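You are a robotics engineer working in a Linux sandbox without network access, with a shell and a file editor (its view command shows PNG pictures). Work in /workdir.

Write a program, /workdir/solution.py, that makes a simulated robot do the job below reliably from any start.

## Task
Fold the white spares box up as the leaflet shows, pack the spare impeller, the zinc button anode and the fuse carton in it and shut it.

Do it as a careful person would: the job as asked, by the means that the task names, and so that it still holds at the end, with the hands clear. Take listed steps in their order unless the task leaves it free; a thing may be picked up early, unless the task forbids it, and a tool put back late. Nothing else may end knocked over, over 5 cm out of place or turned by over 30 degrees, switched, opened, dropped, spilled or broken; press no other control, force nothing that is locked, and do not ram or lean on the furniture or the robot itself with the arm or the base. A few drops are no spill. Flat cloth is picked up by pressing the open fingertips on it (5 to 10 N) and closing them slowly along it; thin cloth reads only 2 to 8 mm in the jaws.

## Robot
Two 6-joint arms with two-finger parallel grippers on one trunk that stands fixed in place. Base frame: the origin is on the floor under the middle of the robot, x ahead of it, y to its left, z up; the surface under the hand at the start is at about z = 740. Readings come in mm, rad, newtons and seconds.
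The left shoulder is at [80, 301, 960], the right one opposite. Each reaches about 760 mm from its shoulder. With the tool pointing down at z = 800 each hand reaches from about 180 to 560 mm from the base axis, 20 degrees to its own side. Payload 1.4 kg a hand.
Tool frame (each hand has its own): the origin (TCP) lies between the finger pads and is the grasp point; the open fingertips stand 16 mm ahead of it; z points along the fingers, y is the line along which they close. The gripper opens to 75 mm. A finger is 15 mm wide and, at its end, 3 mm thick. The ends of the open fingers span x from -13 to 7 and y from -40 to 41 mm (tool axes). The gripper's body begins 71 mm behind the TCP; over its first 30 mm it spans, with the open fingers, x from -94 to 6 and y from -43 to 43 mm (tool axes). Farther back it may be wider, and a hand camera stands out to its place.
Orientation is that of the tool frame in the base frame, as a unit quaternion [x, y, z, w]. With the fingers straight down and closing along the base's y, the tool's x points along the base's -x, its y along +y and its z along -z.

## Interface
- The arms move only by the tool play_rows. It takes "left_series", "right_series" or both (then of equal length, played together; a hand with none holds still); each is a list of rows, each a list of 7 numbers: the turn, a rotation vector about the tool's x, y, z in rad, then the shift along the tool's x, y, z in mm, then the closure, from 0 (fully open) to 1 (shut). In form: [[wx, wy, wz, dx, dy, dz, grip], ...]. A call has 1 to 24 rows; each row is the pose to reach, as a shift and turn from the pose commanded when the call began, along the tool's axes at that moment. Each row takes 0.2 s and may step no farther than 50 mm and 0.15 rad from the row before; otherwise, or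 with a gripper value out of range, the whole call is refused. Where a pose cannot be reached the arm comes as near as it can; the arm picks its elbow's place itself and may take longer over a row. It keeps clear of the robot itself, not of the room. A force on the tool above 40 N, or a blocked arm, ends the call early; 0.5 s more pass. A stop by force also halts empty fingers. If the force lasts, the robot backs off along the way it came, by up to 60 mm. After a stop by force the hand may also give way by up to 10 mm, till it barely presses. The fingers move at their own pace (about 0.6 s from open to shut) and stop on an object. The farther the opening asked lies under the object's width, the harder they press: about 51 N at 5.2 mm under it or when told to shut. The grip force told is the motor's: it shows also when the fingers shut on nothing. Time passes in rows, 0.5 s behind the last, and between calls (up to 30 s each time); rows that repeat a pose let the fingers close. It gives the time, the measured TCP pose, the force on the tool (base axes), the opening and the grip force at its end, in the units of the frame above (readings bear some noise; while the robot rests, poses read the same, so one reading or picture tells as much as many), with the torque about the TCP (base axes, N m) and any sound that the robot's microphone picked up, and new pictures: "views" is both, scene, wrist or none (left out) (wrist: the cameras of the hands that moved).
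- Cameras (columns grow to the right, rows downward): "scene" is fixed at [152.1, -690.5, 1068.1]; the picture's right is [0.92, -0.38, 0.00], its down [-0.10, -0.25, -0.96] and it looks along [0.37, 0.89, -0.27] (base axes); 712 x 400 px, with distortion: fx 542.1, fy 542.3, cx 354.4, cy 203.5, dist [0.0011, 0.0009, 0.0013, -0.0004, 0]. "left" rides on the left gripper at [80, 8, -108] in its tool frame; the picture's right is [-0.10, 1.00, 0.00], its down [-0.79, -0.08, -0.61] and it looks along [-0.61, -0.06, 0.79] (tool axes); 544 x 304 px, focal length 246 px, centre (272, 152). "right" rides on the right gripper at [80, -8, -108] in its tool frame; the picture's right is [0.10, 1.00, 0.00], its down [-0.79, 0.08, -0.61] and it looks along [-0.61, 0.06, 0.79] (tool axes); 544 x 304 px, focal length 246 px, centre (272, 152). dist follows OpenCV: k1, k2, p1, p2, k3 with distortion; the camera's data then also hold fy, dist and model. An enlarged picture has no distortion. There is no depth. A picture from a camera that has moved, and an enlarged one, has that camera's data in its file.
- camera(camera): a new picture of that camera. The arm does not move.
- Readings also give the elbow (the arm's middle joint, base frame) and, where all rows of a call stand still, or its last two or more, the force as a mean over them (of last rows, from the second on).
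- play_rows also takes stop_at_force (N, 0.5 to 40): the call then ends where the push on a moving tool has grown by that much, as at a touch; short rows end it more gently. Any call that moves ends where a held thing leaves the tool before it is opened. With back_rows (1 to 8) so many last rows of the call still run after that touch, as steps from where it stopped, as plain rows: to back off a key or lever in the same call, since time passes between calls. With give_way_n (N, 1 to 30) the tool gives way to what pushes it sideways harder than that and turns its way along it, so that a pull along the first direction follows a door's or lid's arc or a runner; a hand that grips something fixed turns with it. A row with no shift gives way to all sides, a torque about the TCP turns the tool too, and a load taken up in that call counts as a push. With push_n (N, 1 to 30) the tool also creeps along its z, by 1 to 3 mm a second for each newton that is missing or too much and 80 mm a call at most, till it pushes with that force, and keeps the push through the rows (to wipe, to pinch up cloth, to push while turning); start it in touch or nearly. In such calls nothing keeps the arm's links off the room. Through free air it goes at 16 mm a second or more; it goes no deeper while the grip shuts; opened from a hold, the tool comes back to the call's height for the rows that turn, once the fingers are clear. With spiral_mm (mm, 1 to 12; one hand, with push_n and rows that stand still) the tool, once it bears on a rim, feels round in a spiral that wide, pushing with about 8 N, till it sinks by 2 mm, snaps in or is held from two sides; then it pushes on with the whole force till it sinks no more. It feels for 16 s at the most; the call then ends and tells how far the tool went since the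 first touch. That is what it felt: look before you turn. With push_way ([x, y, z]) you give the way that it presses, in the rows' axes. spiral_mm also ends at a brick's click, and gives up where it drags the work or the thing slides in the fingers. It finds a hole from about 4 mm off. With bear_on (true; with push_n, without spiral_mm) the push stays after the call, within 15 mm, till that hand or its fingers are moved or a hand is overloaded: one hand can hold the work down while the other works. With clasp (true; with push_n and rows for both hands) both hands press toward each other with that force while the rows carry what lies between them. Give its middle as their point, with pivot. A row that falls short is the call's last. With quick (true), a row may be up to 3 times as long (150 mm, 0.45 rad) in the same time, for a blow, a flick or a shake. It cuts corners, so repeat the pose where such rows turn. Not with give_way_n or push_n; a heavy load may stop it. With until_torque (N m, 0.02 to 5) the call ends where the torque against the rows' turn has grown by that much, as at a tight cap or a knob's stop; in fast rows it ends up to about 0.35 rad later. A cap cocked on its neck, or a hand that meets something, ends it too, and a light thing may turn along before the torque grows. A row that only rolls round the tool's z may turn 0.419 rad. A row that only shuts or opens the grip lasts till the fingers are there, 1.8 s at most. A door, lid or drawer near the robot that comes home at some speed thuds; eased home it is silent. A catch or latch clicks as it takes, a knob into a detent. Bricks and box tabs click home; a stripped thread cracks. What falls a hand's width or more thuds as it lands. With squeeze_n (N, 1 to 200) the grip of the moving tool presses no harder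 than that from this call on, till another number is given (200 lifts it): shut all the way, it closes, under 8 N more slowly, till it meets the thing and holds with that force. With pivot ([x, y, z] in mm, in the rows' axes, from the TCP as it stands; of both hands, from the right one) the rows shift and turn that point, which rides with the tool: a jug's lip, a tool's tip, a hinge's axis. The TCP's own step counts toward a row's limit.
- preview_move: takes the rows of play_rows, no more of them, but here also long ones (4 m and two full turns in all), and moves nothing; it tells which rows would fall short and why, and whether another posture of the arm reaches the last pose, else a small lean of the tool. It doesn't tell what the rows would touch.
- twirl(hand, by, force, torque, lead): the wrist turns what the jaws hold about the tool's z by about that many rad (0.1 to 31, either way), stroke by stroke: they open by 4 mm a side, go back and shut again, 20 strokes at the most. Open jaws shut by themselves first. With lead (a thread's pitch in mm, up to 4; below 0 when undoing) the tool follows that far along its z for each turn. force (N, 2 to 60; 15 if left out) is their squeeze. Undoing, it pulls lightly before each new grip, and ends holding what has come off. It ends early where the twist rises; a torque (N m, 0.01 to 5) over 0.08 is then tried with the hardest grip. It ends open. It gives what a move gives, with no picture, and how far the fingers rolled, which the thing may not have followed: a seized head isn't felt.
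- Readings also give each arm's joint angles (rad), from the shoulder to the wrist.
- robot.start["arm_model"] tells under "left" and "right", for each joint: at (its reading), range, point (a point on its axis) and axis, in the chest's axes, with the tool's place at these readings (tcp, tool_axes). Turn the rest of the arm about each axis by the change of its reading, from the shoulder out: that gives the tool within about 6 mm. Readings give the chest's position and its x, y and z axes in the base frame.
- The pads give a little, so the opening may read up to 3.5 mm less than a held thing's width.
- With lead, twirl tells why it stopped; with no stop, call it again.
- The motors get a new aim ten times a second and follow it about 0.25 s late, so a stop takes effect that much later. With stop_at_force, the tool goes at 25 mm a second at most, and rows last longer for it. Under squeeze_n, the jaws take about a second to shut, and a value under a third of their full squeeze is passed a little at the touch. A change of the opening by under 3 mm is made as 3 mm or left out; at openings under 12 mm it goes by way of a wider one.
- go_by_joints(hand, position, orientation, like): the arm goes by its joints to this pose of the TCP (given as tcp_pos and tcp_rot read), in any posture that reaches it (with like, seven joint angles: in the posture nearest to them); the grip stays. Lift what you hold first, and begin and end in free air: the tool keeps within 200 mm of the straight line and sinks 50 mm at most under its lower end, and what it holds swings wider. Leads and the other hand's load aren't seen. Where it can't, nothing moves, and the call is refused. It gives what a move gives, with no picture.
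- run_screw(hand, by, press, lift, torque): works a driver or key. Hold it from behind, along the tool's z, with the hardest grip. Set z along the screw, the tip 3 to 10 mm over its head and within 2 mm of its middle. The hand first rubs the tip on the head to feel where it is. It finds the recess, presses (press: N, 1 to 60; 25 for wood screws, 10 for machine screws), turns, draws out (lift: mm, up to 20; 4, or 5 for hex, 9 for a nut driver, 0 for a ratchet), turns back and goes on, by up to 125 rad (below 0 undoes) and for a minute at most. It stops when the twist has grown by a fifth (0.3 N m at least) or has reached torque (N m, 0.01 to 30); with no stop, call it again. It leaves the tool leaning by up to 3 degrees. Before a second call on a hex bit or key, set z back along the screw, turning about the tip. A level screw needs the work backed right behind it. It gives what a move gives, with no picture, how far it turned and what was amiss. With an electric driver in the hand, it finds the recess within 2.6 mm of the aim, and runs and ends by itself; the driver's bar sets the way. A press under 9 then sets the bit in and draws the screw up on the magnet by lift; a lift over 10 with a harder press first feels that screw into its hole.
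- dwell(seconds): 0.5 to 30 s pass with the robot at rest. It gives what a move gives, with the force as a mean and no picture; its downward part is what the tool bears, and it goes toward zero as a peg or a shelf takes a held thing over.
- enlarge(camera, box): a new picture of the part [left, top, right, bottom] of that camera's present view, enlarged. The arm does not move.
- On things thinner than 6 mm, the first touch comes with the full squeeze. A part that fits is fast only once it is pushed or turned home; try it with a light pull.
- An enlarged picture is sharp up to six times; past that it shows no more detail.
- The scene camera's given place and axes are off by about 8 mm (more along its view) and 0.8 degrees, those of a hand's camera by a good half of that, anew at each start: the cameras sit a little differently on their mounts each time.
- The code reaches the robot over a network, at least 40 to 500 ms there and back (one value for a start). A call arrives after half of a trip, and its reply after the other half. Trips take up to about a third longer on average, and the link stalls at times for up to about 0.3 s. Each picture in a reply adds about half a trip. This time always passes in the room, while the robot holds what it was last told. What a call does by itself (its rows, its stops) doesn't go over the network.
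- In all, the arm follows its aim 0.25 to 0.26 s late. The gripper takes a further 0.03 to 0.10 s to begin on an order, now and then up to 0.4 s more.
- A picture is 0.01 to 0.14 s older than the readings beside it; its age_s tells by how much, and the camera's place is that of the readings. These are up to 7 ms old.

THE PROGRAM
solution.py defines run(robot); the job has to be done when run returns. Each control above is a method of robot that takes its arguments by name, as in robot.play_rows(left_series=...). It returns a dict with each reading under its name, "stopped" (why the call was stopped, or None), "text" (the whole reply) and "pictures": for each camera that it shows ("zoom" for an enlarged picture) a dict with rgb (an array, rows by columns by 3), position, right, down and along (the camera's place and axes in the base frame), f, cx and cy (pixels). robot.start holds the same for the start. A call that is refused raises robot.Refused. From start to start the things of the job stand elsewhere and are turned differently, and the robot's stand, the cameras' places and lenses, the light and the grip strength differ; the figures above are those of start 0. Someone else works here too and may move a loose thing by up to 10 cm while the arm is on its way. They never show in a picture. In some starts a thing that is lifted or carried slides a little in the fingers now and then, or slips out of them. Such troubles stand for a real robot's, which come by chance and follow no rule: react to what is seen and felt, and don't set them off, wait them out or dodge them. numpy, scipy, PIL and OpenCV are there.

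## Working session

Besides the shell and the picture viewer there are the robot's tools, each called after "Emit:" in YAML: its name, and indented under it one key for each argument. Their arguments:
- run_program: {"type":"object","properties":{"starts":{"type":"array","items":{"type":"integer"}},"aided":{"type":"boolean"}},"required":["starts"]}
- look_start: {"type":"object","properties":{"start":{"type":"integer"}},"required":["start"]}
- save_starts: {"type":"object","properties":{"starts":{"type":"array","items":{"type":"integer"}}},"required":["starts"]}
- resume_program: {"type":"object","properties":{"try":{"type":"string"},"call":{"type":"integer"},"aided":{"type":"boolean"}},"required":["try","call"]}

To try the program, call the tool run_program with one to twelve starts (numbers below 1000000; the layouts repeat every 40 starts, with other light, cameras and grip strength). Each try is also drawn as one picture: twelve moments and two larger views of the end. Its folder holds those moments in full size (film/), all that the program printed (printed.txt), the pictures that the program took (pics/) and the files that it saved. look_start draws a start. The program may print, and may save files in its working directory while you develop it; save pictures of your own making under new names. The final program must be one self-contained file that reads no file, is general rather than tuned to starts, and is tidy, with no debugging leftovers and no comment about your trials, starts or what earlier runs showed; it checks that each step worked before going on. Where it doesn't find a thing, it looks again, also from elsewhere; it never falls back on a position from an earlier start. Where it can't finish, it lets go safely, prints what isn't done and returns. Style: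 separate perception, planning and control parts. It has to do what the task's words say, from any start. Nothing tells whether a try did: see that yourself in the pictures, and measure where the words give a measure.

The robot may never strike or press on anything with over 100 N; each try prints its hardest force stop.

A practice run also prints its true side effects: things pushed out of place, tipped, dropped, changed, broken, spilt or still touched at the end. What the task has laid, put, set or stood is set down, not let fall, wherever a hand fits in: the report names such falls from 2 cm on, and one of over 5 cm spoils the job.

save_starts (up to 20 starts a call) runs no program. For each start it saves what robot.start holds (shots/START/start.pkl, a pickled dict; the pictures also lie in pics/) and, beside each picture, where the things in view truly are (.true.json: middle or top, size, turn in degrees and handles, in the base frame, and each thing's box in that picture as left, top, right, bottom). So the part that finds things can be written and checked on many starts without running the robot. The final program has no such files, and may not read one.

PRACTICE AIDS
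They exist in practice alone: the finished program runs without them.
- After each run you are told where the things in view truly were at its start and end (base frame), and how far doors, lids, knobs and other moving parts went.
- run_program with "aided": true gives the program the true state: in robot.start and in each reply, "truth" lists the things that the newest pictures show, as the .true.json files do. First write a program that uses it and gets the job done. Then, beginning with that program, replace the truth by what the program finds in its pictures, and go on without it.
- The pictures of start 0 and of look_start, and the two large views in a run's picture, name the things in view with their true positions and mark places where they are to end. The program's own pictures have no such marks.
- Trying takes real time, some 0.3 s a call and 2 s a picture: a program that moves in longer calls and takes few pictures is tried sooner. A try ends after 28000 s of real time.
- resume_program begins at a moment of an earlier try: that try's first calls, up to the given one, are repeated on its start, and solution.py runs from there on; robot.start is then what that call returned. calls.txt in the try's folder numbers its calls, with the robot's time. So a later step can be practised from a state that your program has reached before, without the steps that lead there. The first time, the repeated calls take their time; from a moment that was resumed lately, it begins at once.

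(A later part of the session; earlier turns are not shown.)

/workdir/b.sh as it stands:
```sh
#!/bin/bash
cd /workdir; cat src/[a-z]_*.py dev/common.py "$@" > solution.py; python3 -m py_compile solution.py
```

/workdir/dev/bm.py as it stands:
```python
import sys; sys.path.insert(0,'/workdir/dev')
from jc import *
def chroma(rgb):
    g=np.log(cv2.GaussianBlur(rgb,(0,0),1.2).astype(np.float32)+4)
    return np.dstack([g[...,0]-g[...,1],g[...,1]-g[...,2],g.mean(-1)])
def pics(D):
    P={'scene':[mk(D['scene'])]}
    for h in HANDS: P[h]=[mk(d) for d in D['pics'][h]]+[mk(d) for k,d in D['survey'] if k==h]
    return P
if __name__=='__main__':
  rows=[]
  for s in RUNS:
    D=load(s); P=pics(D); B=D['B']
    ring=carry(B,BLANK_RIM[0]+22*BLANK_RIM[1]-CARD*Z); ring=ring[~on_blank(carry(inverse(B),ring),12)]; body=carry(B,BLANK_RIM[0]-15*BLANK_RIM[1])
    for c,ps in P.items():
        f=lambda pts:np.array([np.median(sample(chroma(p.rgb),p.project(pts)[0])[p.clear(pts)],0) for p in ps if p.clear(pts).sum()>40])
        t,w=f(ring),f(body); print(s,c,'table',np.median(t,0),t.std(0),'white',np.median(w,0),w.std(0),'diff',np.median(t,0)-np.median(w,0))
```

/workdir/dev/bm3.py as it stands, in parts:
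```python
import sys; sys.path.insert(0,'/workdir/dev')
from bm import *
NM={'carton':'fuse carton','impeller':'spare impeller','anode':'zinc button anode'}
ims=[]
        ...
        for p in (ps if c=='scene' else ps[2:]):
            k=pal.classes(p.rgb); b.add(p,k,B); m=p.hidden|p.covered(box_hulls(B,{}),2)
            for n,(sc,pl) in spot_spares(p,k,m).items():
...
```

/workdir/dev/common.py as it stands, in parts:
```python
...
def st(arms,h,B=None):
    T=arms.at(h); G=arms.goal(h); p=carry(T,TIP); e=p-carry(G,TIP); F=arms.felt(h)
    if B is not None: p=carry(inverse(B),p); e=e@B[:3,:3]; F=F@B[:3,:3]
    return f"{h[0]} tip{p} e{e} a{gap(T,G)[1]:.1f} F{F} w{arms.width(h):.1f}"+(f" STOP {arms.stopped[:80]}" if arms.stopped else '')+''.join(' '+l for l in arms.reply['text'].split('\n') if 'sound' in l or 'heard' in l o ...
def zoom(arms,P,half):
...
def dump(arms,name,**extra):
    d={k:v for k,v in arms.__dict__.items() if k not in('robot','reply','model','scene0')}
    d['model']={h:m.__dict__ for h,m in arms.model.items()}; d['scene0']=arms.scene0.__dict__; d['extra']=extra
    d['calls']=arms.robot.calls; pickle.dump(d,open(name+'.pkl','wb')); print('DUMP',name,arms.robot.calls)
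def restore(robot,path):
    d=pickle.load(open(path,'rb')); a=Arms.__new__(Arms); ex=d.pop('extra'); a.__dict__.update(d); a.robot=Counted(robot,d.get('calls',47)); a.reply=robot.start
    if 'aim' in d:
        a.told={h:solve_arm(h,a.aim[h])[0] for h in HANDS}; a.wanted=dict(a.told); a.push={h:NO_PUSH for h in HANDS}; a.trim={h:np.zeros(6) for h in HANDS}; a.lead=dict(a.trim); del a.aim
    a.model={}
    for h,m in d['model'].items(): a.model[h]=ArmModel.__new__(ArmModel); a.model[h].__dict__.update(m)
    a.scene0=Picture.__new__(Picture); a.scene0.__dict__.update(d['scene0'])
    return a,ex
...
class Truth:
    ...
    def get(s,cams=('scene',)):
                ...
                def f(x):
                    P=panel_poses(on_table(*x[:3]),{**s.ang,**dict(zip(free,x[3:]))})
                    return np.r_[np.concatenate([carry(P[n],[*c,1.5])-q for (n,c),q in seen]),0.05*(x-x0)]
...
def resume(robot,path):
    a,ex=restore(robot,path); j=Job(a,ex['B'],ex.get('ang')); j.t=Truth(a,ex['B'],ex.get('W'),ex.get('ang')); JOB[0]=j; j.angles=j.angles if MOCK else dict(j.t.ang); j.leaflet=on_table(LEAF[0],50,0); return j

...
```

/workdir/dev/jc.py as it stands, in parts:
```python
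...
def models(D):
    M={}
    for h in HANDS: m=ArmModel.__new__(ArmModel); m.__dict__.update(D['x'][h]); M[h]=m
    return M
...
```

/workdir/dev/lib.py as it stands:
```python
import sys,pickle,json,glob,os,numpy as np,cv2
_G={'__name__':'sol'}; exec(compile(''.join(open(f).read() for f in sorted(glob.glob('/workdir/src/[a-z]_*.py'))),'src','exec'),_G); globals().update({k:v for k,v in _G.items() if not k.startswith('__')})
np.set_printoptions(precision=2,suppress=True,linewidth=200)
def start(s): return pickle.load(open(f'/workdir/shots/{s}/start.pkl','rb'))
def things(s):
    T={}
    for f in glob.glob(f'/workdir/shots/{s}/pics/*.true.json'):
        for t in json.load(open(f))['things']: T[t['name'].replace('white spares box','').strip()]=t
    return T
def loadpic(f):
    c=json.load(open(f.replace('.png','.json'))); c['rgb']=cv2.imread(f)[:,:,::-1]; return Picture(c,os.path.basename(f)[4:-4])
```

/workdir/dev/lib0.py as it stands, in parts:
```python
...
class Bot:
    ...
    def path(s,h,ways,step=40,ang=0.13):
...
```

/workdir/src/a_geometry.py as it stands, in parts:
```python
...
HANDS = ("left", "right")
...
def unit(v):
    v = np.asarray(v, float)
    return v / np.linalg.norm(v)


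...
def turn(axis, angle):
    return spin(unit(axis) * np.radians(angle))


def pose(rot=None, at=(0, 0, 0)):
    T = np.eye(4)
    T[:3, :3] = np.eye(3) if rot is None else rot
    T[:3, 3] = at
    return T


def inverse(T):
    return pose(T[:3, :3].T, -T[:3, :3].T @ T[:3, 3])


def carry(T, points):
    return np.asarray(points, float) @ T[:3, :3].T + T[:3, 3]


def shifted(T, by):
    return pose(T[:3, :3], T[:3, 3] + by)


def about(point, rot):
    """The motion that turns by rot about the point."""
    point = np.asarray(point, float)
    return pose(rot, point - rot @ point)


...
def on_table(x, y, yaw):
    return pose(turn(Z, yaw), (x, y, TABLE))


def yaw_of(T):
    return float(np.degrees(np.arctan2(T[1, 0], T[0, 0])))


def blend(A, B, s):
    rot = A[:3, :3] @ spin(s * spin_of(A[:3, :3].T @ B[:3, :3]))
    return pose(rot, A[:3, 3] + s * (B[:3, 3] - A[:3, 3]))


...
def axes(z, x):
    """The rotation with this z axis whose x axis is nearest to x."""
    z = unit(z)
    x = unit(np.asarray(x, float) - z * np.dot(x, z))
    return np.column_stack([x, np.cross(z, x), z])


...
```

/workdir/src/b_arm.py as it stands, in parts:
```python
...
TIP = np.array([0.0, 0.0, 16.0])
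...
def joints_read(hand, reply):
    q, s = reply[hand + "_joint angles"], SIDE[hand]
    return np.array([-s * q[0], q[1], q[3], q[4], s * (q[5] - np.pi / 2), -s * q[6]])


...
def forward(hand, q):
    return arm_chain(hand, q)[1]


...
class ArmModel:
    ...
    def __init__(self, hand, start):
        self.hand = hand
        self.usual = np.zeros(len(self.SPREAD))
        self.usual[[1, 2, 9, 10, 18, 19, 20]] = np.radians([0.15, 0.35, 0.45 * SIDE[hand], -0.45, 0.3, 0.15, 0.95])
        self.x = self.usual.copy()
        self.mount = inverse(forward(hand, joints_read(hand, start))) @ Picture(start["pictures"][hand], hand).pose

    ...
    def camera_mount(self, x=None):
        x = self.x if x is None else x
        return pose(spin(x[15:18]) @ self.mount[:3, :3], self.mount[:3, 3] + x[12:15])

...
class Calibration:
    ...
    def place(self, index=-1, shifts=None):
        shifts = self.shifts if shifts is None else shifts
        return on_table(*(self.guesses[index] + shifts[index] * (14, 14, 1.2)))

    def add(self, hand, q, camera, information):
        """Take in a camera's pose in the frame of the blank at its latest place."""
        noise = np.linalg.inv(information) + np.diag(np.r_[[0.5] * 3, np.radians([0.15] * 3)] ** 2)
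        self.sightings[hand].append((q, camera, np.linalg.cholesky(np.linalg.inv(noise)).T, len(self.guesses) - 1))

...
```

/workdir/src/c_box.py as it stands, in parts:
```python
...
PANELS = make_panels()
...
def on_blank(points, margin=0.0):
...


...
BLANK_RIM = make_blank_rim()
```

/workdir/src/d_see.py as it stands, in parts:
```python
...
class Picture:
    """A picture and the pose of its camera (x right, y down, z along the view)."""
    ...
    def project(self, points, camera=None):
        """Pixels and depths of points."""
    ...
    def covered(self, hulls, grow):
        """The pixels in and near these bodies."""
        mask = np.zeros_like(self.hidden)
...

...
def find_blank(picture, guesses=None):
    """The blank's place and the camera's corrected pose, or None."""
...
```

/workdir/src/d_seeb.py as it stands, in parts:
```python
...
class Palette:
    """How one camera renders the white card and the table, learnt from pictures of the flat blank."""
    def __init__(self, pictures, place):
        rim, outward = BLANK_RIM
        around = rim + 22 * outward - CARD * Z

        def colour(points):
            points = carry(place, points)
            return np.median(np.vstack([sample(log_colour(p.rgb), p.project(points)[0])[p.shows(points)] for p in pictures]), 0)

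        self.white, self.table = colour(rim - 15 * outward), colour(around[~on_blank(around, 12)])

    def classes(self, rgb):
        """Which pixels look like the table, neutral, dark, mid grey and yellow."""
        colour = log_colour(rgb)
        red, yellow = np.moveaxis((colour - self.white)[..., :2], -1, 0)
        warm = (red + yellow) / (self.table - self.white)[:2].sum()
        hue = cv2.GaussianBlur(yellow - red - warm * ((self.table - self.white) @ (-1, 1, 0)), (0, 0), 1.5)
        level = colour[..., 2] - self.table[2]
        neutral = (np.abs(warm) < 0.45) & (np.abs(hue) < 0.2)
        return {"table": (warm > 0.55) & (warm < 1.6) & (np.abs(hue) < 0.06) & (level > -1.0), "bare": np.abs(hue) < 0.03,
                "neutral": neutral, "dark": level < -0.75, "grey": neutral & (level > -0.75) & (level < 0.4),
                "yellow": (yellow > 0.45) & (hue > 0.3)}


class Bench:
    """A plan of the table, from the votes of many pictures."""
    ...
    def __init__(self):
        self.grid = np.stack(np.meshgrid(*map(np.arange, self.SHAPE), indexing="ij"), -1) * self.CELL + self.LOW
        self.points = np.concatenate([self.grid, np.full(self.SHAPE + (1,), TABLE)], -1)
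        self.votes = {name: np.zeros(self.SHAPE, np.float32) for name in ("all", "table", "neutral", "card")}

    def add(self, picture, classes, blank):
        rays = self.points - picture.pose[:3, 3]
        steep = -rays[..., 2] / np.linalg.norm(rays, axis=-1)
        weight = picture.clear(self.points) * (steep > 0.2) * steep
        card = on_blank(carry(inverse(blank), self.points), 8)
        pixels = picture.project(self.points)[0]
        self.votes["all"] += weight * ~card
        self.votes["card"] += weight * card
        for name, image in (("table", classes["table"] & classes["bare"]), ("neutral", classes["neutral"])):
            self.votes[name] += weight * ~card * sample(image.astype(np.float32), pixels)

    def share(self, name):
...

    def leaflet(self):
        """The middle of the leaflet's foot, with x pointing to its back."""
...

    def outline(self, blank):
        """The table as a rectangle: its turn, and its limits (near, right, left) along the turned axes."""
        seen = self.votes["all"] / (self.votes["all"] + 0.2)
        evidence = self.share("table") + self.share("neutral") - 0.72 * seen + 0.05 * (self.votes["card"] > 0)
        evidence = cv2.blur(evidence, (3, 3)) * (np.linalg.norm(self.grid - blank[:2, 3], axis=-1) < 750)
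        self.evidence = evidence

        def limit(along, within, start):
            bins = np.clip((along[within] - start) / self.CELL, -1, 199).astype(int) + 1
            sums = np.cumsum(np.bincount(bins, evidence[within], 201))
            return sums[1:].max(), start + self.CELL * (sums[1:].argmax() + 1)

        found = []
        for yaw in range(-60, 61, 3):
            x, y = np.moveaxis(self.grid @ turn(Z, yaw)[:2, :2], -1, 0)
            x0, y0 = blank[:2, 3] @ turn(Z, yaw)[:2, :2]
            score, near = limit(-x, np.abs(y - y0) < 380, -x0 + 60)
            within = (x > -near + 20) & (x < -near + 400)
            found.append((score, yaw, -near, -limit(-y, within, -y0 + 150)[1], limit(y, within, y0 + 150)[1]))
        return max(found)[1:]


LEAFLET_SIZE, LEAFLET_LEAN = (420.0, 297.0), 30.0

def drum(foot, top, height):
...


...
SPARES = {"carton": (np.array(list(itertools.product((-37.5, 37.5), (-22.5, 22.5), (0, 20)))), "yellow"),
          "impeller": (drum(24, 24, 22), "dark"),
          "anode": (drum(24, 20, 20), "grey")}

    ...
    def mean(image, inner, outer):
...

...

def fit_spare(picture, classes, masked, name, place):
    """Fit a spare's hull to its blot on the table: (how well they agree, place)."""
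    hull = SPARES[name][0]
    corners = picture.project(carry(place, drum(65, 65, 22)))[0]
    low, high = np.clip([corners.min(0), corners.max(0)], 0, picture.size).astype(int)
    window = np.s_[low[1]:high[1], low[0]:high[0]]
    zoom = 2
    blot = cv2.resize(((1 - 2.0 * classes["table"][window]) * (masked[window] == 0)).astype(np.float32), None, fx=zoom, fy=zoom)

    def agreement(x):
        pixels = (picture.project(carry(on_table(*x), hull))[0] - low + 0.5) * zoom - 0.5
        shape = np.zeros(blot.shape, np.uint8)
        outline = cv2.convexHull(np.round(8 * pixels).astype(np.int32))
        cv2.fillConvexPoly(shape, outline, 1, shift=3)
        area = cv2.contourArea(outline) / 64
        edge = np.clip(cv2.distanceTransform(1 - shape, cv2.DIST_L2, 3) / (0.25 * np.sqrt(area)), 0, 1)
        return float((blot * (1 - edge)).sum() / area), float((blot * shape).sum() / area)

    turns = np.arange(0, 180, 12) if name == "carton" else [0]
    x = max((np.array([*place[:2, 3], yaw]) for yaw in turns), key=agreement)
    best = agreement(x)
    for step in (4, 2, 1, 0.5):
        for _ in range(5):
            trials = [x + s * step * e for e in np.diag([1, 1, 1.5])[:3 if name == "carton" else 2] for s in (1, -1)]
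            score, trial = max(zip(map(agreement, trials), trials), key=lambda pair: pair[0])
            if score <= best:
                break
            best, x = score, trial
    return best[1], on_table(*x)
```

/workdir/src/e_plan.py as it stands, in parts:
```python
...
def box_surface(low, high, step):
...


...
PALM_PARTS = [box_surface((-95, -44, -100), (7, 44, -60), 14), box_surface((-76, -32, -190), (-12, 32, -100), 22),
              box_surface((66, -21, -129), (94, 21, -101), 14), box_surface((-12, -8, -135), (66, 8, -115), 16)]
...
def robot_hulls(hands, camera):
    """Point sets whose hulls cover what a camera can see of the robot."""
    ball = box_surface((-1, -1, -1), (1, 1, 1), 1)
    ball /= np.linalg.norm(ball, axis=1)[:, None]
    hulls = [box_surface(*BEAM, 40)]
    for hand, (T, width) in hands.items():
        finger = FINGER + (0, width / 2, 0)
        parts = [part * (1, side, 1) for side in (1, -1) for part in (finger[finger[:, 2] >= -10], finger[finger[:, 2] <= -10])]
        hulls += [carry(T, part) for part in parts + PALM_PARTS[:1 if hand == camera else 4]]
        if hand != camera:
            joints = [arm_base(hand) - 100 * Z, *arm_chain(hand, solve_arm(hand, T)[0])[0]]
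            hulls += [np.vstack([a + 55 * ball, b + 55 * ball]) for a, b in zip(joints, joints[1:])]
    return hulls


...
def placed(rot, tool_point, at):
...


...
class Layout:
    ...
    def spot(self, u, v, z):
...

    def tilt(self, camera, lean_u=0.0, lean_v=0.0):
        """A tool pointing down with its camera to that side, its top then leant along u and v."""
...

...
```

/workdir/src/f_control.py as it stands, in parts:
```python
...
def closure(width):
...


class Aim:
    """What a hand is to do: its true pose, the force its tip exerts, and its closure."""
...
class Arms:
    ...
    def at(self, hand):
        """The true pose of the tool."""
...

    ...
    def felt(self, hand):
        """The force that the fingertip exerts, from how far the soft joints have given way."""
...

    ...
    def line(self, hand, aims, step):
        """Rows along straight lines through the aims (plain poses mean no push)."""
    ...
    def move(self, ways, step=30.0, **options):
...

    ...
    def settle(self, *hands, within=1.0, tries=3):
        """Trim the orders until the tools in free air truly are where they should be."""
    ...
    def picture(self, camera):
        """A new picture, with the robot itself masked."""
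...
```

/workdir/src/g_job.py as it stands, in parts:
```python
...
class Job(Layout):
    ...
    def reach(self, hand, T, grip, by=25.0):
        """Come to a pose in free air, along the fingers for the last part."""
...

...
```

View /workdir/tmp.png

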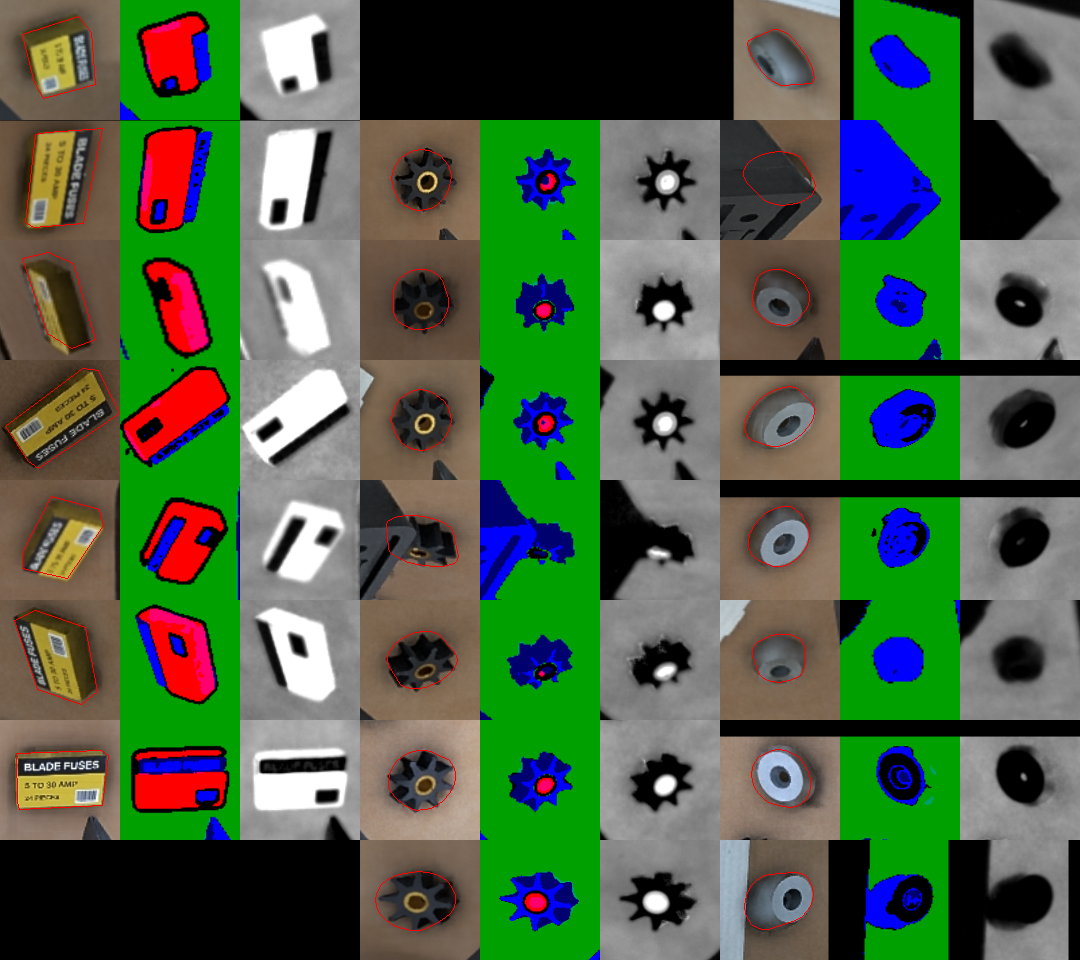

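```bash
cd /workdir && python3 - <<'E'
p='src/d_seeb.py'; s=open(p).read()
a=s.index('def fit_spare')
s=s[:a]+'''def fit_spare(picture, classes, masked, name, place):
    """Fit a spare's hull to its blot on the table: (the part of the hull that the blot fills, place)."""
    hull, zoom = SPARES[name][0], 2
    corners = picture.project(carry(place, drum(52 if name == "carton" else 36, 52 if name == "carton" else 36, 22)))[0]
    low, high = np.clip([corners.min(0), corners.max(0) + 1], 0, picture.size).astype(int)
    window = np.s_[low[1]:high[1], low[0]:high[0]]
    blot = ~classes["table"][window] & (masked[window] == 0) & (picture.covered([carry(place, 1.4 * drum(38, 38, 16))], 0)[window] > 0)
    blot = cv2.GaussianBlur(cv2.resize(blot.astype(np.float32), None, fx=zoom, fy=zoom), (0, 0), 0.08 * (high - low).mean())

    def filled(x):
        pixels = (picture.project(carry(on_table(*x), hull))[0] - low + 0.5) * zoom - 0.5
        outline = cv2.convexHull(np.round(8 * pixels).astype(np.int32))
        shape = cv2.fillConvexPoly(np.zeros(blot.shape, np.uint8), outline, 255, cv2.LINE_AA, 3) / 255.0
        return float((blot * shape).sum() / max(shape.sum(), cv2.contourArea(outline) / 64))

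    x = max((np.array([*place[:2, 3], yaw]) for yaw in (range(0, 180, 12) if name == "carton" else [0])), key=filled)
    moves = np.vstack([np.zeros(3)] + [s * e for e in np.diag([1, 1, 1.5])[:3 if name == "carton" else 2] for s in (1, -1)])
    for step in (4, 4, 2, 2, 2, 1, 1, 1, 1, 0.5, 0.5, 0.5):
        x = max(x + step * moves, key=filled)
    return filled(x), on_table(*x)

'''
a=s.index('    def outline(self, blank):'); b=s.index('LEAFLET_SIZE, LEAFLET_LEAN =')
s=s[:a]+'''    def outline(self, blank):
        """The table as a rectangle: its turn, and its limits (near, right, left) along the turned axes."""
        seen = self.votes["all"] / (self.votes["all"] + 0.2)
        evidence = self.share("table") + self.share("neutral") - 0.6 * seen
        away = np.linalg.norm(self.grid - blank[:2, 3], axis=-1)

        def limit(along, within, start):
            bins = np.clip((along[within] - start) / self.CELL + 1, 0, 200).astype(int)
            sums = np.cumsum(np.bincount(bins, evidence[within], 201))
            return sums.max(), start + self.CELL * sums.argmax()

        found = []
        for yaw in range(-60, 61, 2):
            x, y = np.moveaxis(self.grid @ turn(Z, yaw)[:2, :2], -1, 0)
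            x0, y0 = blank[:2, 3] @ turn(Z, yaw)[:2, :2]
            score, near = limit(-x, away < 480, 60 - x0)
            within = (x > 20 - near) & (x < 400 - near)
            found.append((score - 3 * abs(yaw), yaw, -near, -limit(-y, within, 250 - y0)[1], limit(y, within, 250 + y0)[1]))
        self.evidence = evidence
        return max(found)[1:]


'''+s[b:]
s=s.replace('''        self.white, self.table = colour(rim - 15 * outward), colour(around[~on_blank(around, 12)])
''','''        self.white, self.table = colour(rim - 15 * outward), colour(around[~on_blank(around, 12)])
''')
s=s.replace('"bare": np.abs(hue) < 0.03','"bare": np.abs(hue) < 0.035')
s=s.replace(', "neutral", "card")}',', "neutral")}').replace('        self.votes["card"] += weight * card\n','')
s=s.replace('"anode": (drum(24, 20, 20), "grey")','"anode": (drum(23, 19, 20) + 2 * Z, "grey")')
open(p,'w').write(s)
p='src/e_plan.py'; s=open(p).read()
s=s.replace('''        hulls += [carry(T, part) for part in parts + PALM_PARTS[:1 if hand == camera else 4]]''','''        parts.append(box_surface((-95, -width / 2 - 27, -80), (4, width / 2 + 27, -52), 14))
        hulls += [carry(T, part) for part in parts + PALM_PARTS[:1 if hand == camera else 4]]''')
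open(p,'w').write(s)
p='dev/bm3.py'; s=open(p).read()
s=s.replace("            k=pal.classes","            if c!='scene': p.hidden=p.hidden|p.covered(robot_hulls({c:(p.pose@inverse(models(D)[c].camera_mount()),75)},c),4)\n            k=pal.classes")
open(p,'w').write(s)
E
python3 dev/bm3.py
```

```text
0 [555. 170.] 4 [   0.  187. -494.  811.] 4.3
    carton 0.69/0.92:4<7 0.59/0.30:37<-41 0.80/0.50:26<-61 0.89/0.92:12<0 0.94/0.92:7<3 0.67/0.72:273<11 0.99/0.95:4<-2
    impeller 0.89/0.73:2 0.46/0.62:581 0.64/0.29:14
    anode 0.62/0.45:6 0.98/0.85:8 0.94/0.82:20 0.98/0.78:5 0.91/0.75:18 0.54/0.84:802
7 [560. 220.] -22 [   0.  147. -600.  715.] 4.4
    carton 0.72/0.96:4<12 1.00/0.80:11<-2 1.00/0.92:9<0 1.00/0.93:4<-1
    impeller 0.87/0.67:1 0.85/0.72:1 0.87/0.71:6
    anode 1.00/0.82:2 0.64/0.50:6 0.79/0.65:9 0.74/0.75:5 0.79/0.57:9 0.98/0.80:7 0.65/0.97:472
8 [670.  10.] -6 [   0.  221. -704.  591.] 4.4
    carton 0.60/0.97:4<2 0.99/0.68:29<-56 0.85/0.64:26<-68 0.74/0.83:11<18
    impeller 0.83/0.69:3 0.70/0.85:864 0.64/0.81:861 0.79/0.70:6 0.88/0.53:14 0.93/0.66:5 0.92/0.66:4 0.93/0.61:4
    anode 0.93/0.84:3 0.60/0.50:2 0.90/0.78:4 0.91/0.78:4 0.75/0.54:4 0.98/0.84:6 0.96/0.75:7 0.98/0.84:3 0.98/0.86:6
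14 [520. 275.] 8 [   2.  145. -496.  799.] 4.4
    carton 1.00/0.96:5<-0 0.67/0.74:30<-2 1.00/0.91:8<-1 0.69/0.65:420<-50 1.00/0.93:1<-0
    impeller 0.81/0.69:1 0.89/0.70:4 0.46/0.69:1 0.72/0.77:11 0.47/0.65:5 0.74/0.42:1
    anode 1.00/0.81:2 0.69/0.77:2 0.86/0.89:2 0.85/0.79:15 0.53/0.83:8 0.52/0.85:6
21 [800. 240.] -10 [   0.  328. -548.  737.] 4.4
    carton 0.75/0.96:4<-4 0.64/0.93:3<-4 1.00/0.82:11<-27 0.95/0.96:4<4 0.77/0.74:6<0 0.87/0.94:6<8
    impeller 0.90/0.66:2 0.91/0.70:3 0.56/0.39:24 0.96/0.59:1 0.93/0.67:1 0.87/0.67:4
    anode 0.94/0.84:5 0.97/0.81:3 0.75/0.82:1 0.48/0.96:523 0.75/0.54:2
24 [750.  70.] 10 [   0.  279. -511.  789.] 4.4
    carton 1.00/0.95:4<6 0.96/0.91:3<-4 1.00/0.91:3<1 0.58/0.36:35<-38 0.52/0.25:39<-66 1.00/0.91:6<-8 0.89/0.64:28<7 0.90/0.93:3<5 0.99/0.93:1<-0
    impeller 0.93/0.49:4 0.54/0.70:459 0.83/0.70:4 0.82/0.70:13 0.92/0.57:6 0.85/0.54:8 0.66/0.56:31
    anode 0.97/0.79:1 0.72/0.89:7 0.49/0.91:197 1.00/0.87:1 0.99/0.81:2 0.82/0.53:3 0.94/0.91:3
28 [520. -50.] -2 [   0.  159. -697.  603.] 4.3
    carton 0.79/0.94:10<6 0.67/0.95:8<4 0.88/0.95:5<2 0.80/0.71:20<27 0.94/0.44:13<1 0.67/0.95:7<4 1.00/0.96:3<1 1.00/0.80:7<52
    impeller 0.46/0.38:619 0.68/0.56:642 0.71/0.73:8 0.56/0.72:2 0.86/0.63:8 0.50/0.23:525
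    anode 0.56/0.69:4
29 [ 570. -275.] -24 [ -42.  150. -440.  745.] 4.4
    carton
    impeller 0.95/0.63:0 0.46/0.31:3 0.52/0.73:5 0.53/0.73:3 0.56/0.75:2
    anode 0.75/0.44:12 0.46/0.85:266 0.99/0.89:3 0.51/0.82:5 0.55/0.90:3 0.51/0.87:2
```

View /workdir/tmp.png

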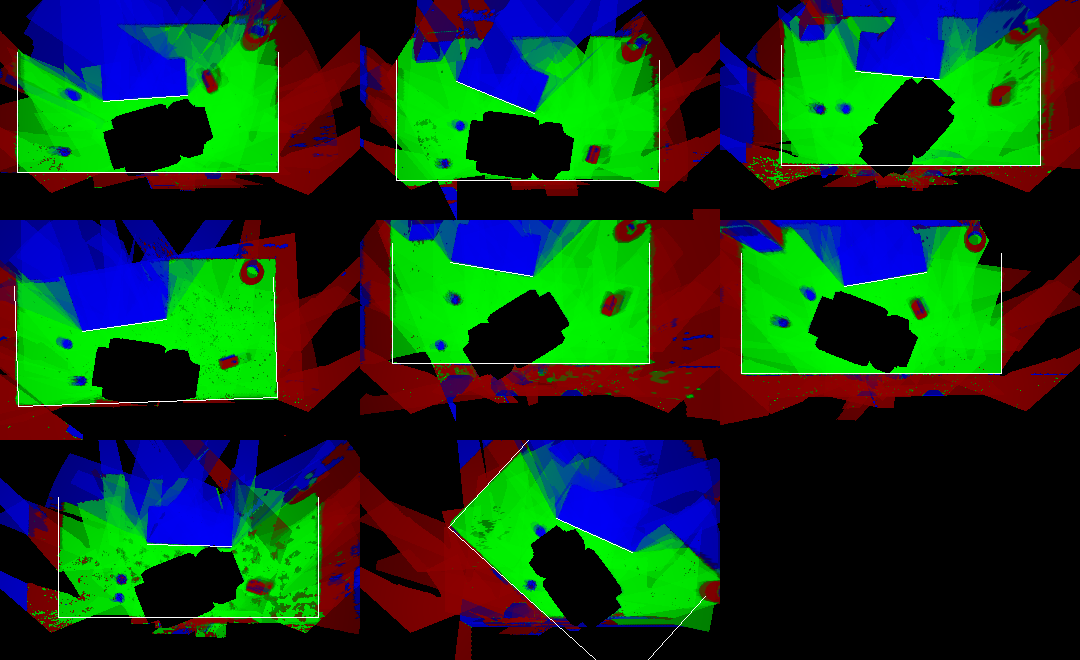

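```bash
cd /workdir && sed -i 's/"grey": neutral & (level > -0.75) & (level < 0.4)/"grey": neutral \& (level > -0.75)/' src/d_seeb.py; cat > dev/lay.py <<'E'
import sys; sys.path.insert(0,'/workdir/dev')
from lib import *
NM={'carton':'fuse carton','impeller':'spare impeller','anode':'zinc button anode'}
out={}; ims=[]
for s in range(40):
    st=start(s); T=things(s); p=Picture(st['pictures']['scene'],'scene'); B,cam=find_blank(p); tb=T['']; Bt=on_table(*tb['centre'][:2],tb['yaw']); p.pose=Bt@inverse(B)@cam
    p.hidden=p.covered(robot_hulls({h:(forward(h,joints_read(h,st)),75) for h in HANDS},'scene'),4)
    k=Palette([p],Bt).classes(p.rgb); b=Bench(); b.add(p,k,Bt); b.add(p,k,Bt); b.add(p,k,Bt); L=b.leaflet(); o=b.outline(Bt)
    out[s]=dict(B=Bt,L=L,o=o,items={n:on_table(*T[v]['centre'][:2],T[v]['yaw']) for n,v in NM.items() if v in T})
    im=np.dstack([b.share('neutral'),b.share('table'),np.clip(-b.evidence,0,1)])*160; im=np.ascontiguousarray(im.clip(0,255).astype(np.uint8))
    px=lambda q:tuple(((np.array(q)[:2]-b.LOW)/b.CELL)[::-1].round().astype(int).tolist())
    if L is not None: cv2.line(im,px(carry(L,[0,210,0])),px(carry(L,[0,-210,0])),(255,255,255),2)
    R=turn(Z,o[0]); cv2.polylines(im,[np.array([px(R@[x,y,0]) for x,y in((o[1]+600,o[2]),(o[1],o[2]),(o[1],o[3]),(o[1]+600,o[3]))])],False,(255,255,255))
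    for q in carry(Bt,BLANK_RIM[0]): cv2.circle(im,px(q),0,(0,255,255))
    for n,q in out[s]['items'].items(): cv2.circle(im,px(q[:3,3]),5,(255,0,255),2)
    im=np.ascontiguousarray(im[::-1,::-1][35:-25,30:-50]); cv2.putText(im,str(s),(5,20),0,.6,(255,255,255),2); ims.append(im)
pickle.dump(out,open('/workdir/layouts.pkl','wb'))
cv2.imwrite('/workdir/tmp.png',np.vstack([np.hstack(ims[i:i+5]) for i in range(0,40,5)]))
for s,d in out.items(): print(s,'L',None if d['L'] is None else (d['L'][:2,3].round(),round(yaw_of(d['L']))),'edge',np.round(d['o'][:2]),end=' | ')
E
python3 dev/lay.py
```

```text
0 L (array([545., 170.]), 4) edge [  0. 184.] | 1 L (array([635.,  10.]), -16) edge [  0. 177.] | 2 L (array([630., 215.]), -4) edge [  0. 226.] | 3 L (array([735., 125.]), -6) edge [  0. 228.] | 4 L (array([910., 230.]), 0) edge [  0. 175.] | 5 L (array([720., 130.]), 12) edge [  0. 228.] | 6 L (array([865., 175.]), 0) edge [  0. 138.] | 7 L (array([565., 205.]), -20) edge [ 26. 172.] | 8 L (array([675.,  15.]), -6) edge [  0. 227.] | 9 L (array([610., 155.]), 12) edge [  0. 216.] | 10 L (array([655.,   5.]), -6) edge [  0. 176.] | 11 L (array([610., 130.]), 14) edge [  0. 173.] | 12 L (array([760.,  10.]), 44) edge [  0. 224.] | 13 L (array([730.,  50.]), 2) edge [  0. 328.] | 14 L None edge [-60. -97.] | 15 L (array([740., 215.]), -70) edge [ 60. 104.] | 16 L (array([965., 335.]), 0) edge [ 0. 43.] | 17 L (array([655., -80.]), 4) edge [  0. 175.] | 18 L (array([640., 115.]), 4) edge [  0. 172.] | 19 L None edge [-54.  49.] | 20 L (array([625., 160.]), -18) edge [ 0. 19.] | 21 L (array([795., 230.]), -10) edge [  0. 329.] | 22 L (array([ 810., -310.]), 48) edge [  0. 225.] | 23 L (array([770., -35.]), 6) edge [  0. 277.] | 24 L (array([755.,  80.]), 10) edge [  0. 276.] | 25 L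 (array([735., 155.]), 8) edge [  0. 226.] | 26 L (array([690., 110.]), 4) edge [  0. 272.] | 27 L (array([915., 255.]), 2) edge [ 12. 284.] | 28 L (array([515., -45.]), -4) edge [  0. 180.] | 29 L (array([ 545., -290.]), -26) edge [-44. 137.] | 30 L (array([635., -30.]), -4) edge [  0. 226.] | 31 L (array([850.,  40.]), 16) edge [-60. -74.] | 32 L (array([645.,  -5.]), 12) edge [  0. 179.] | 33 L (array([ 835., -285.]), 54) edge [  0. 232.] | 34 L (array([740., -15.]), 20) edge [  0. 275.] | 35 L (array([620., -30.]), -10) edge [  0. 229.] | 36 L (array([775., -30.]), 12) edge [-12. 247.] | 37 L (array([ 720., -105.]), 6) edge [  0. 279.] | 38 L (array([700.,  30.]), -10) edge [  0. 229.] | 39 L (array([ 965., -235.]), 0) edge [  0. 228.] | 
```

View /workdir/tmp.png

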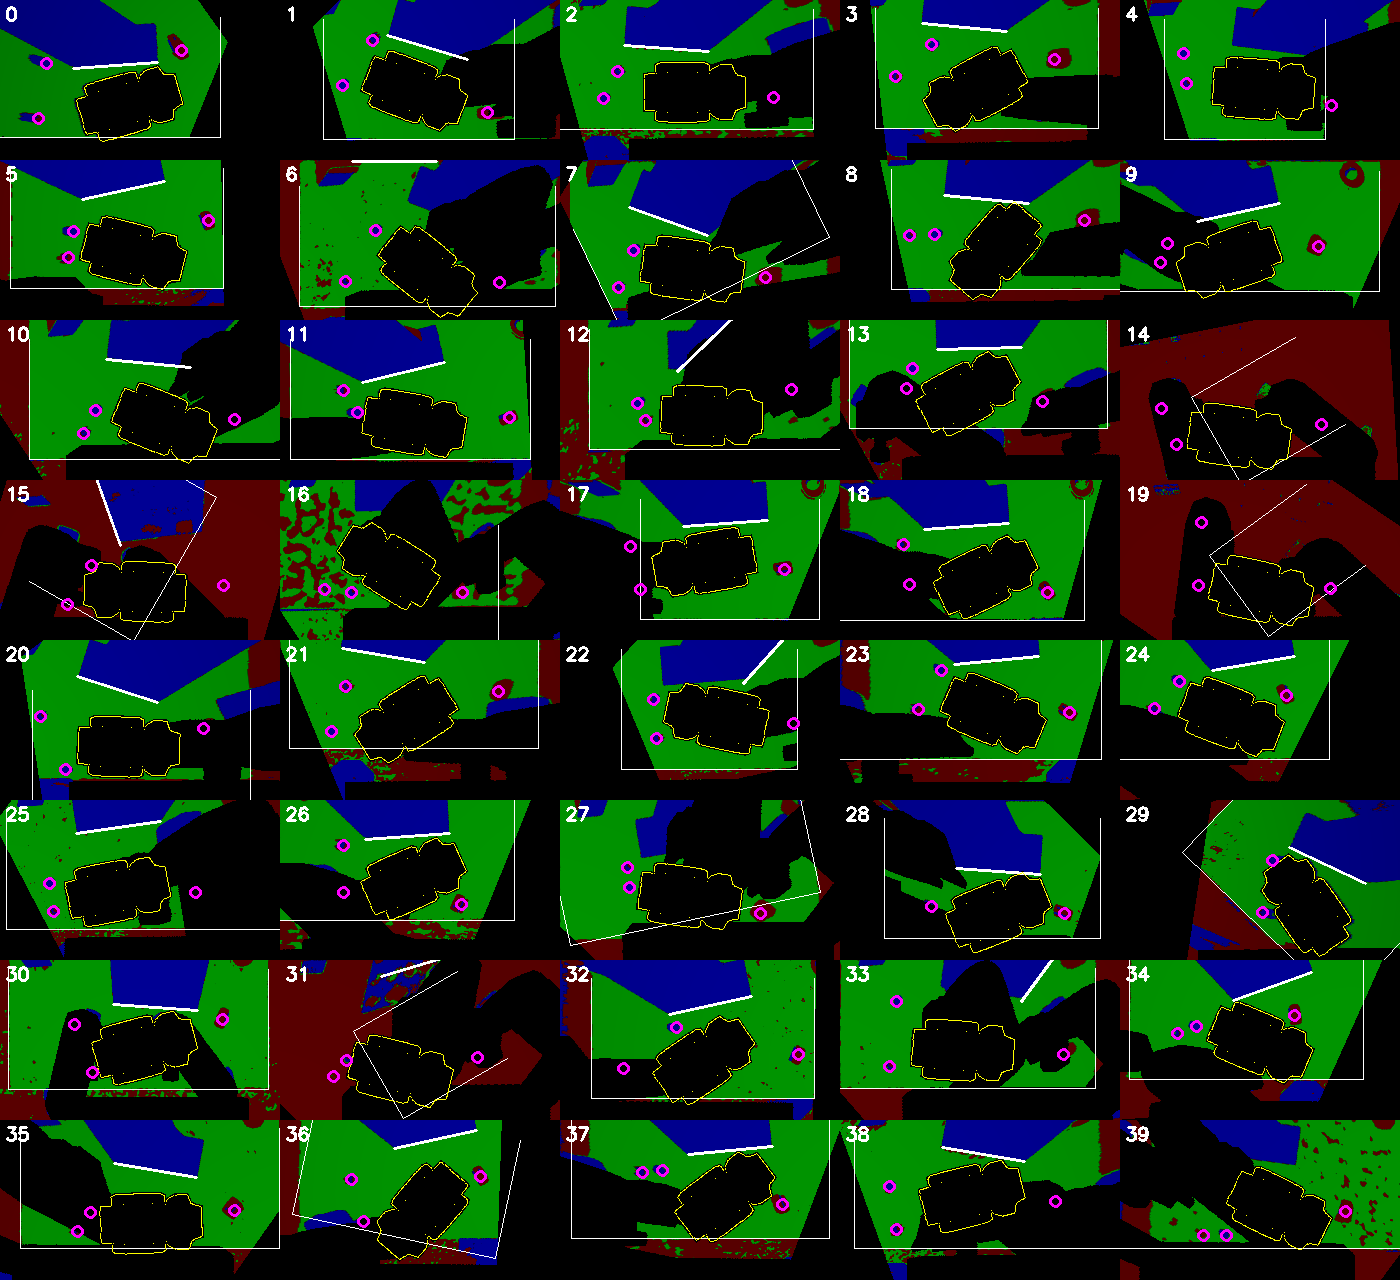

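```bash
cd /workdir && python3 - <<'E'
p='dev/common.py'; s=open(p).read()
s=s.replace('''+(f" STOP {arms.stopped[:80]}" if arms.stopped else '')''','')
s=s.replace("    a.model={}\n","    a.clicks=d.get('clicks',0); a.scene_pose=d.get('scene_pose')\n    a.model={}\n")
open(p,'w').write(s)
E
cat > dev/e16.py <<'E'
def run(robot):
    j=resume(robot,'/workdir/runs/007_start35/cal.pkl'); F,L=j.front_hand,j.lid_hand; a=j.arms
    j.touching=tuple(PANELS)
    for N,w,mv in((8,0,(50,0,0)),(16,0,(-40,0,0)),(25,0,(40,0,0)),(16,0,(0,40,0)),(16,60,(-40,-40,0)),(16,0,(0,0,12)),(4,0,(0,0,-12))):
        B=j.place; M=shifted(about(B[:3,3],turn(Z,mv[2])),[mv[0],mv[1],0]); T={}
        for h,v in((F,110),(L,-210)):
            t=placed(j.tilt(-j.u),(0,0,16),j.spot(0,v,3)); T[h]=t
            j.reach(h,shifted(t,12*Z),closure(w))
        a.settle(F,L); a.move({h:[T[h],Aim(T[h],-N*Z)] for h in T},5)
        p0={h:carry(a.at(h),TIP) for h in T}
        def way(h):
            d=unit(carry(M,T[h][:3,3])-T[h][:3,3])
            return [Aim(blend(np.eye(4),M,s)@T[h],-N*Z+0.35*N*d) for s in(0.1,0.5,1,1)]
        a.move({h:way(h) for h in T},5)
        p1={h:carry(a.at(h),TIP) for h in T}; f={h:a.felt(h) for h in T}
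        a.move({h:[a.at(h),shifted(a.at(h),15*Z)] for h in T},8); j.look()
        M2=j.place@inverse(B)
        print(N,w,mv,*[f"{h[0]} tip{(p1[h]-p0[h])[:2]} card{(carry(M2,p0[h])-p0[h])[:2]} F{f[h]}" for h in T])
E
./b.sh dev/e16.py
```

```text
(no output)
```

Emit:
resume_program:
  try: "007_start35"
  call: 47
  aided: true

```text
start 35: the program crashed; ended at 153 s after 30 calls; force stops 1, the hardest at 40 N; side effects: spares box front is still touched; spares box lid is still touched; picture: runs/050_start35/film.png
truly, at the start (base frame, mm): white spares box middle [354.0, 55.0, 741.0], turned -178.0 degrees; spare impeller middle [314.0, 360.0, 751.0], turned 137.0 degrees; white spares box inside top [354.0, 53.0, 743.0], turned -178.0 degrees; zinc button anode middle [408.0, 293.0, 750.0], turned 128.0 degrees; fuse carton middle [422.0, -425.0, 750.0], turned 141.0 degrees; white spares box right back ear middle [234.0, -52.0, 741.0], turned to 0.0 degrees (shut 90.0, open 0.0); white spares box right lid wing middle [248.0, -153.0, 741.0], turned to 0.0 degrees (shut 90.0, open 0.0); white spares box back wall middle [357.0, -48.0, 741.0], turned to -0.0 degrees (shut 90.0, open 0.0); white spares box lid middle [361.0, -146.0, 741.0], turned to 0.0 degrees (shut 90.0, open 0.0); white spares box right side middle [231.0, 51.0, 741.0], turned to -0.0 degrees (shut 90.0, open 0.0); white spares box inner wall middle [348.0, 217.0, 741.0], turned to -0.0 degrees (shut 90.0, open 0.0); white spares box wall top middle [349.0, 188.0, 741.0], turned to -0.0 degrees (shut 90.0, open 0.0); white spares box front wall middle [350.0, 158.0, 741.0], turned to -0.0 degrees (shut 90.0, open 0.0); white spares box right front ear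 middle [227.0, 153.0, 741.0], turned to -0.0 degrees (shut 90.0, open 0.0); white spares box lid flap middle [364.0, -240.0, 741.0], turned to 0.0 degrees (shut 90.0, open 0.0); white spares box left back ear middle [480.0, -43.0, 741.0], turned to 0.0 degrees (shut 90.0, open 0.0)
truly, at the end (base frame, mm): white spares box middle [377.0, 53.0, 742.0], turned -179.0 degrees; spare impeller middle [314.0, 360.0, 751.0], turned 137.0 degrees; zinc button anode middle [408.0, 293.0, 750.0], turned 128.0 degrees; fuse carton middle [422.0, -425.0, 750.0], turned 141.0 degrees; white spares box lid middle [381.0, -148.0, 741.0], turned to 0.1 degrees (shut 90.0, open 0.0); white spares box front wall middle [374.0, 157.0, 741.0], turned to 0.0 degrees (shut 90.0, open 0.0); white spares box wall top middle [373.0, 186.0, 742.0], turned to 0.6 degrees (shut 90.0, open 0.0); white spares box inner wall middle [373.0, 216.0, 742.0], turned to 0.0 degrees (shut 90.0, open 0.0); white spares box lid flap middle [384.0, -241.0, 742.0], turned to 0.4 degrees (shut 90.0, open 0.0); white spares box back wall middle [379.0, -50.0, 742.0], turned to -0.2 degrees (shut 90.0, open 0.0); white spares box right lid wing middle [269.0, -154.0, 742.0], turned to 0.3 degrees (shut 90.0, open 0.0); white spares box right front ear middle [251.0, 153.0, 742.0], turned to 0.1 degrees (shut 90.0, open 0.0); white spares box left lid wing middle [494.0, -148.0, 742.0], turned to 0.2 degrees (shut 90.0, open 0.0); white spares box right side middle [253.0, 50.0, 742.0], turned to 0.0 degrees (shut 90.0, open 0.0); white spares box left back ear middle [502.0, -46.0, 742.0], turned to 0.0 degrees (shut 90.0, open 0.0); white spares box left side middle [500.0, 56.0, 742.0], turned to 0.0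 degrees (shut 90.0, open 0.0)
truly, parts that move: white spares box right back ear turns from 90 (shut) to 0 (open) degrees: 0 at the start, 0 to 0 on the way, -0 at the end; white spares box right lid wing turns from 90 (shut) to 0 (open) degrees: 0 at the start, 0 to 0.3 on the way, 0.3 at the end; white spares box back wall turns from 90 (shut) to 0 (open) degrees: -0 at the start, -0.2 to -0 on the way, -0.2 at the end; white spares box lid turns from 90 (shut) to 0 (open) degrees: 0 at the start, 0 to 0.1 on the way, 0.1 at the end; white spares box right side turns from 90 (shut) to 0 (open) degrees: -0 at the start, -0 to -0 on the way, 0 at the end; white spares box inner wall turns from 90 (shut) to 0 (open) degrees: -0 at the start, -0 to -0 on the way, 0 at the end; white spares box wall top turns from 90 (shut) to 0 (open) degrees: -0 at the start, -0 to 0.6 on the way, 0.6 at the end; white spares box front wall turns from 90 (shut) to 0 (open) degrees: -0 at the start, -0.1 to -0 on the way, 0 at the end
8 0 (50, 0, 0) l tip[54.7  1.7] card[46.  -0.5] F[ 2.2  0.2 -7.5] r tip[53.1 -1.3] card[40.8 -0.6] F[ 2.3  0.5 -7.8]
16 0 (-40, 0, 0) l tip[-43.   -0.6] card[-38.   -0.5] F[ -5.4  -0.  -14.1] r tip[-45.   -0.6] card[-37.3  -0.5] F[ -5.4   0.3 -14.4]
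  TEXT 77 stops so far: 1, the hardest at 40 N
  TEXT 77 stopped in row 12 (right hand): the force on the tool passed its limit at 40 N (the readings are from after the stop); the commanded pose is now the measured on
!! 77 stopped in row 12 (right hand): the force on the tool passed its limit at 40 N (the readings are fro
Traceback (most recent call last):
  File "solution.py", line 1597, in run
    a.move({h:way(h) for h in T},5)
    ~~~~~~^^^^^^^^^^^^^^^^^^^^^^^^^
  File "solution.py", line 1112, in move
    self.play({h: self.line(h, w, step) for h, w in ways.items()}, **options)
    ~~~~~~~~~^^^^^^^^^^^^^^^^^^^^^^^^^^^^^^^^^^^^^^^^^^^^^^^^^^^^^^^^^^^^^^^^
  File "solution.py", line 1562, in _checked
    r=_play2(self,series,**o)
  File "solution.py", line 1087, in play
    raise Hitch(stopped)
<run_path>.Hitch: stopped in row 12 (right hand): the force on the tool passed its limit at 40 N (the readings are from after the stop); the commanded pose is now the measured one
```

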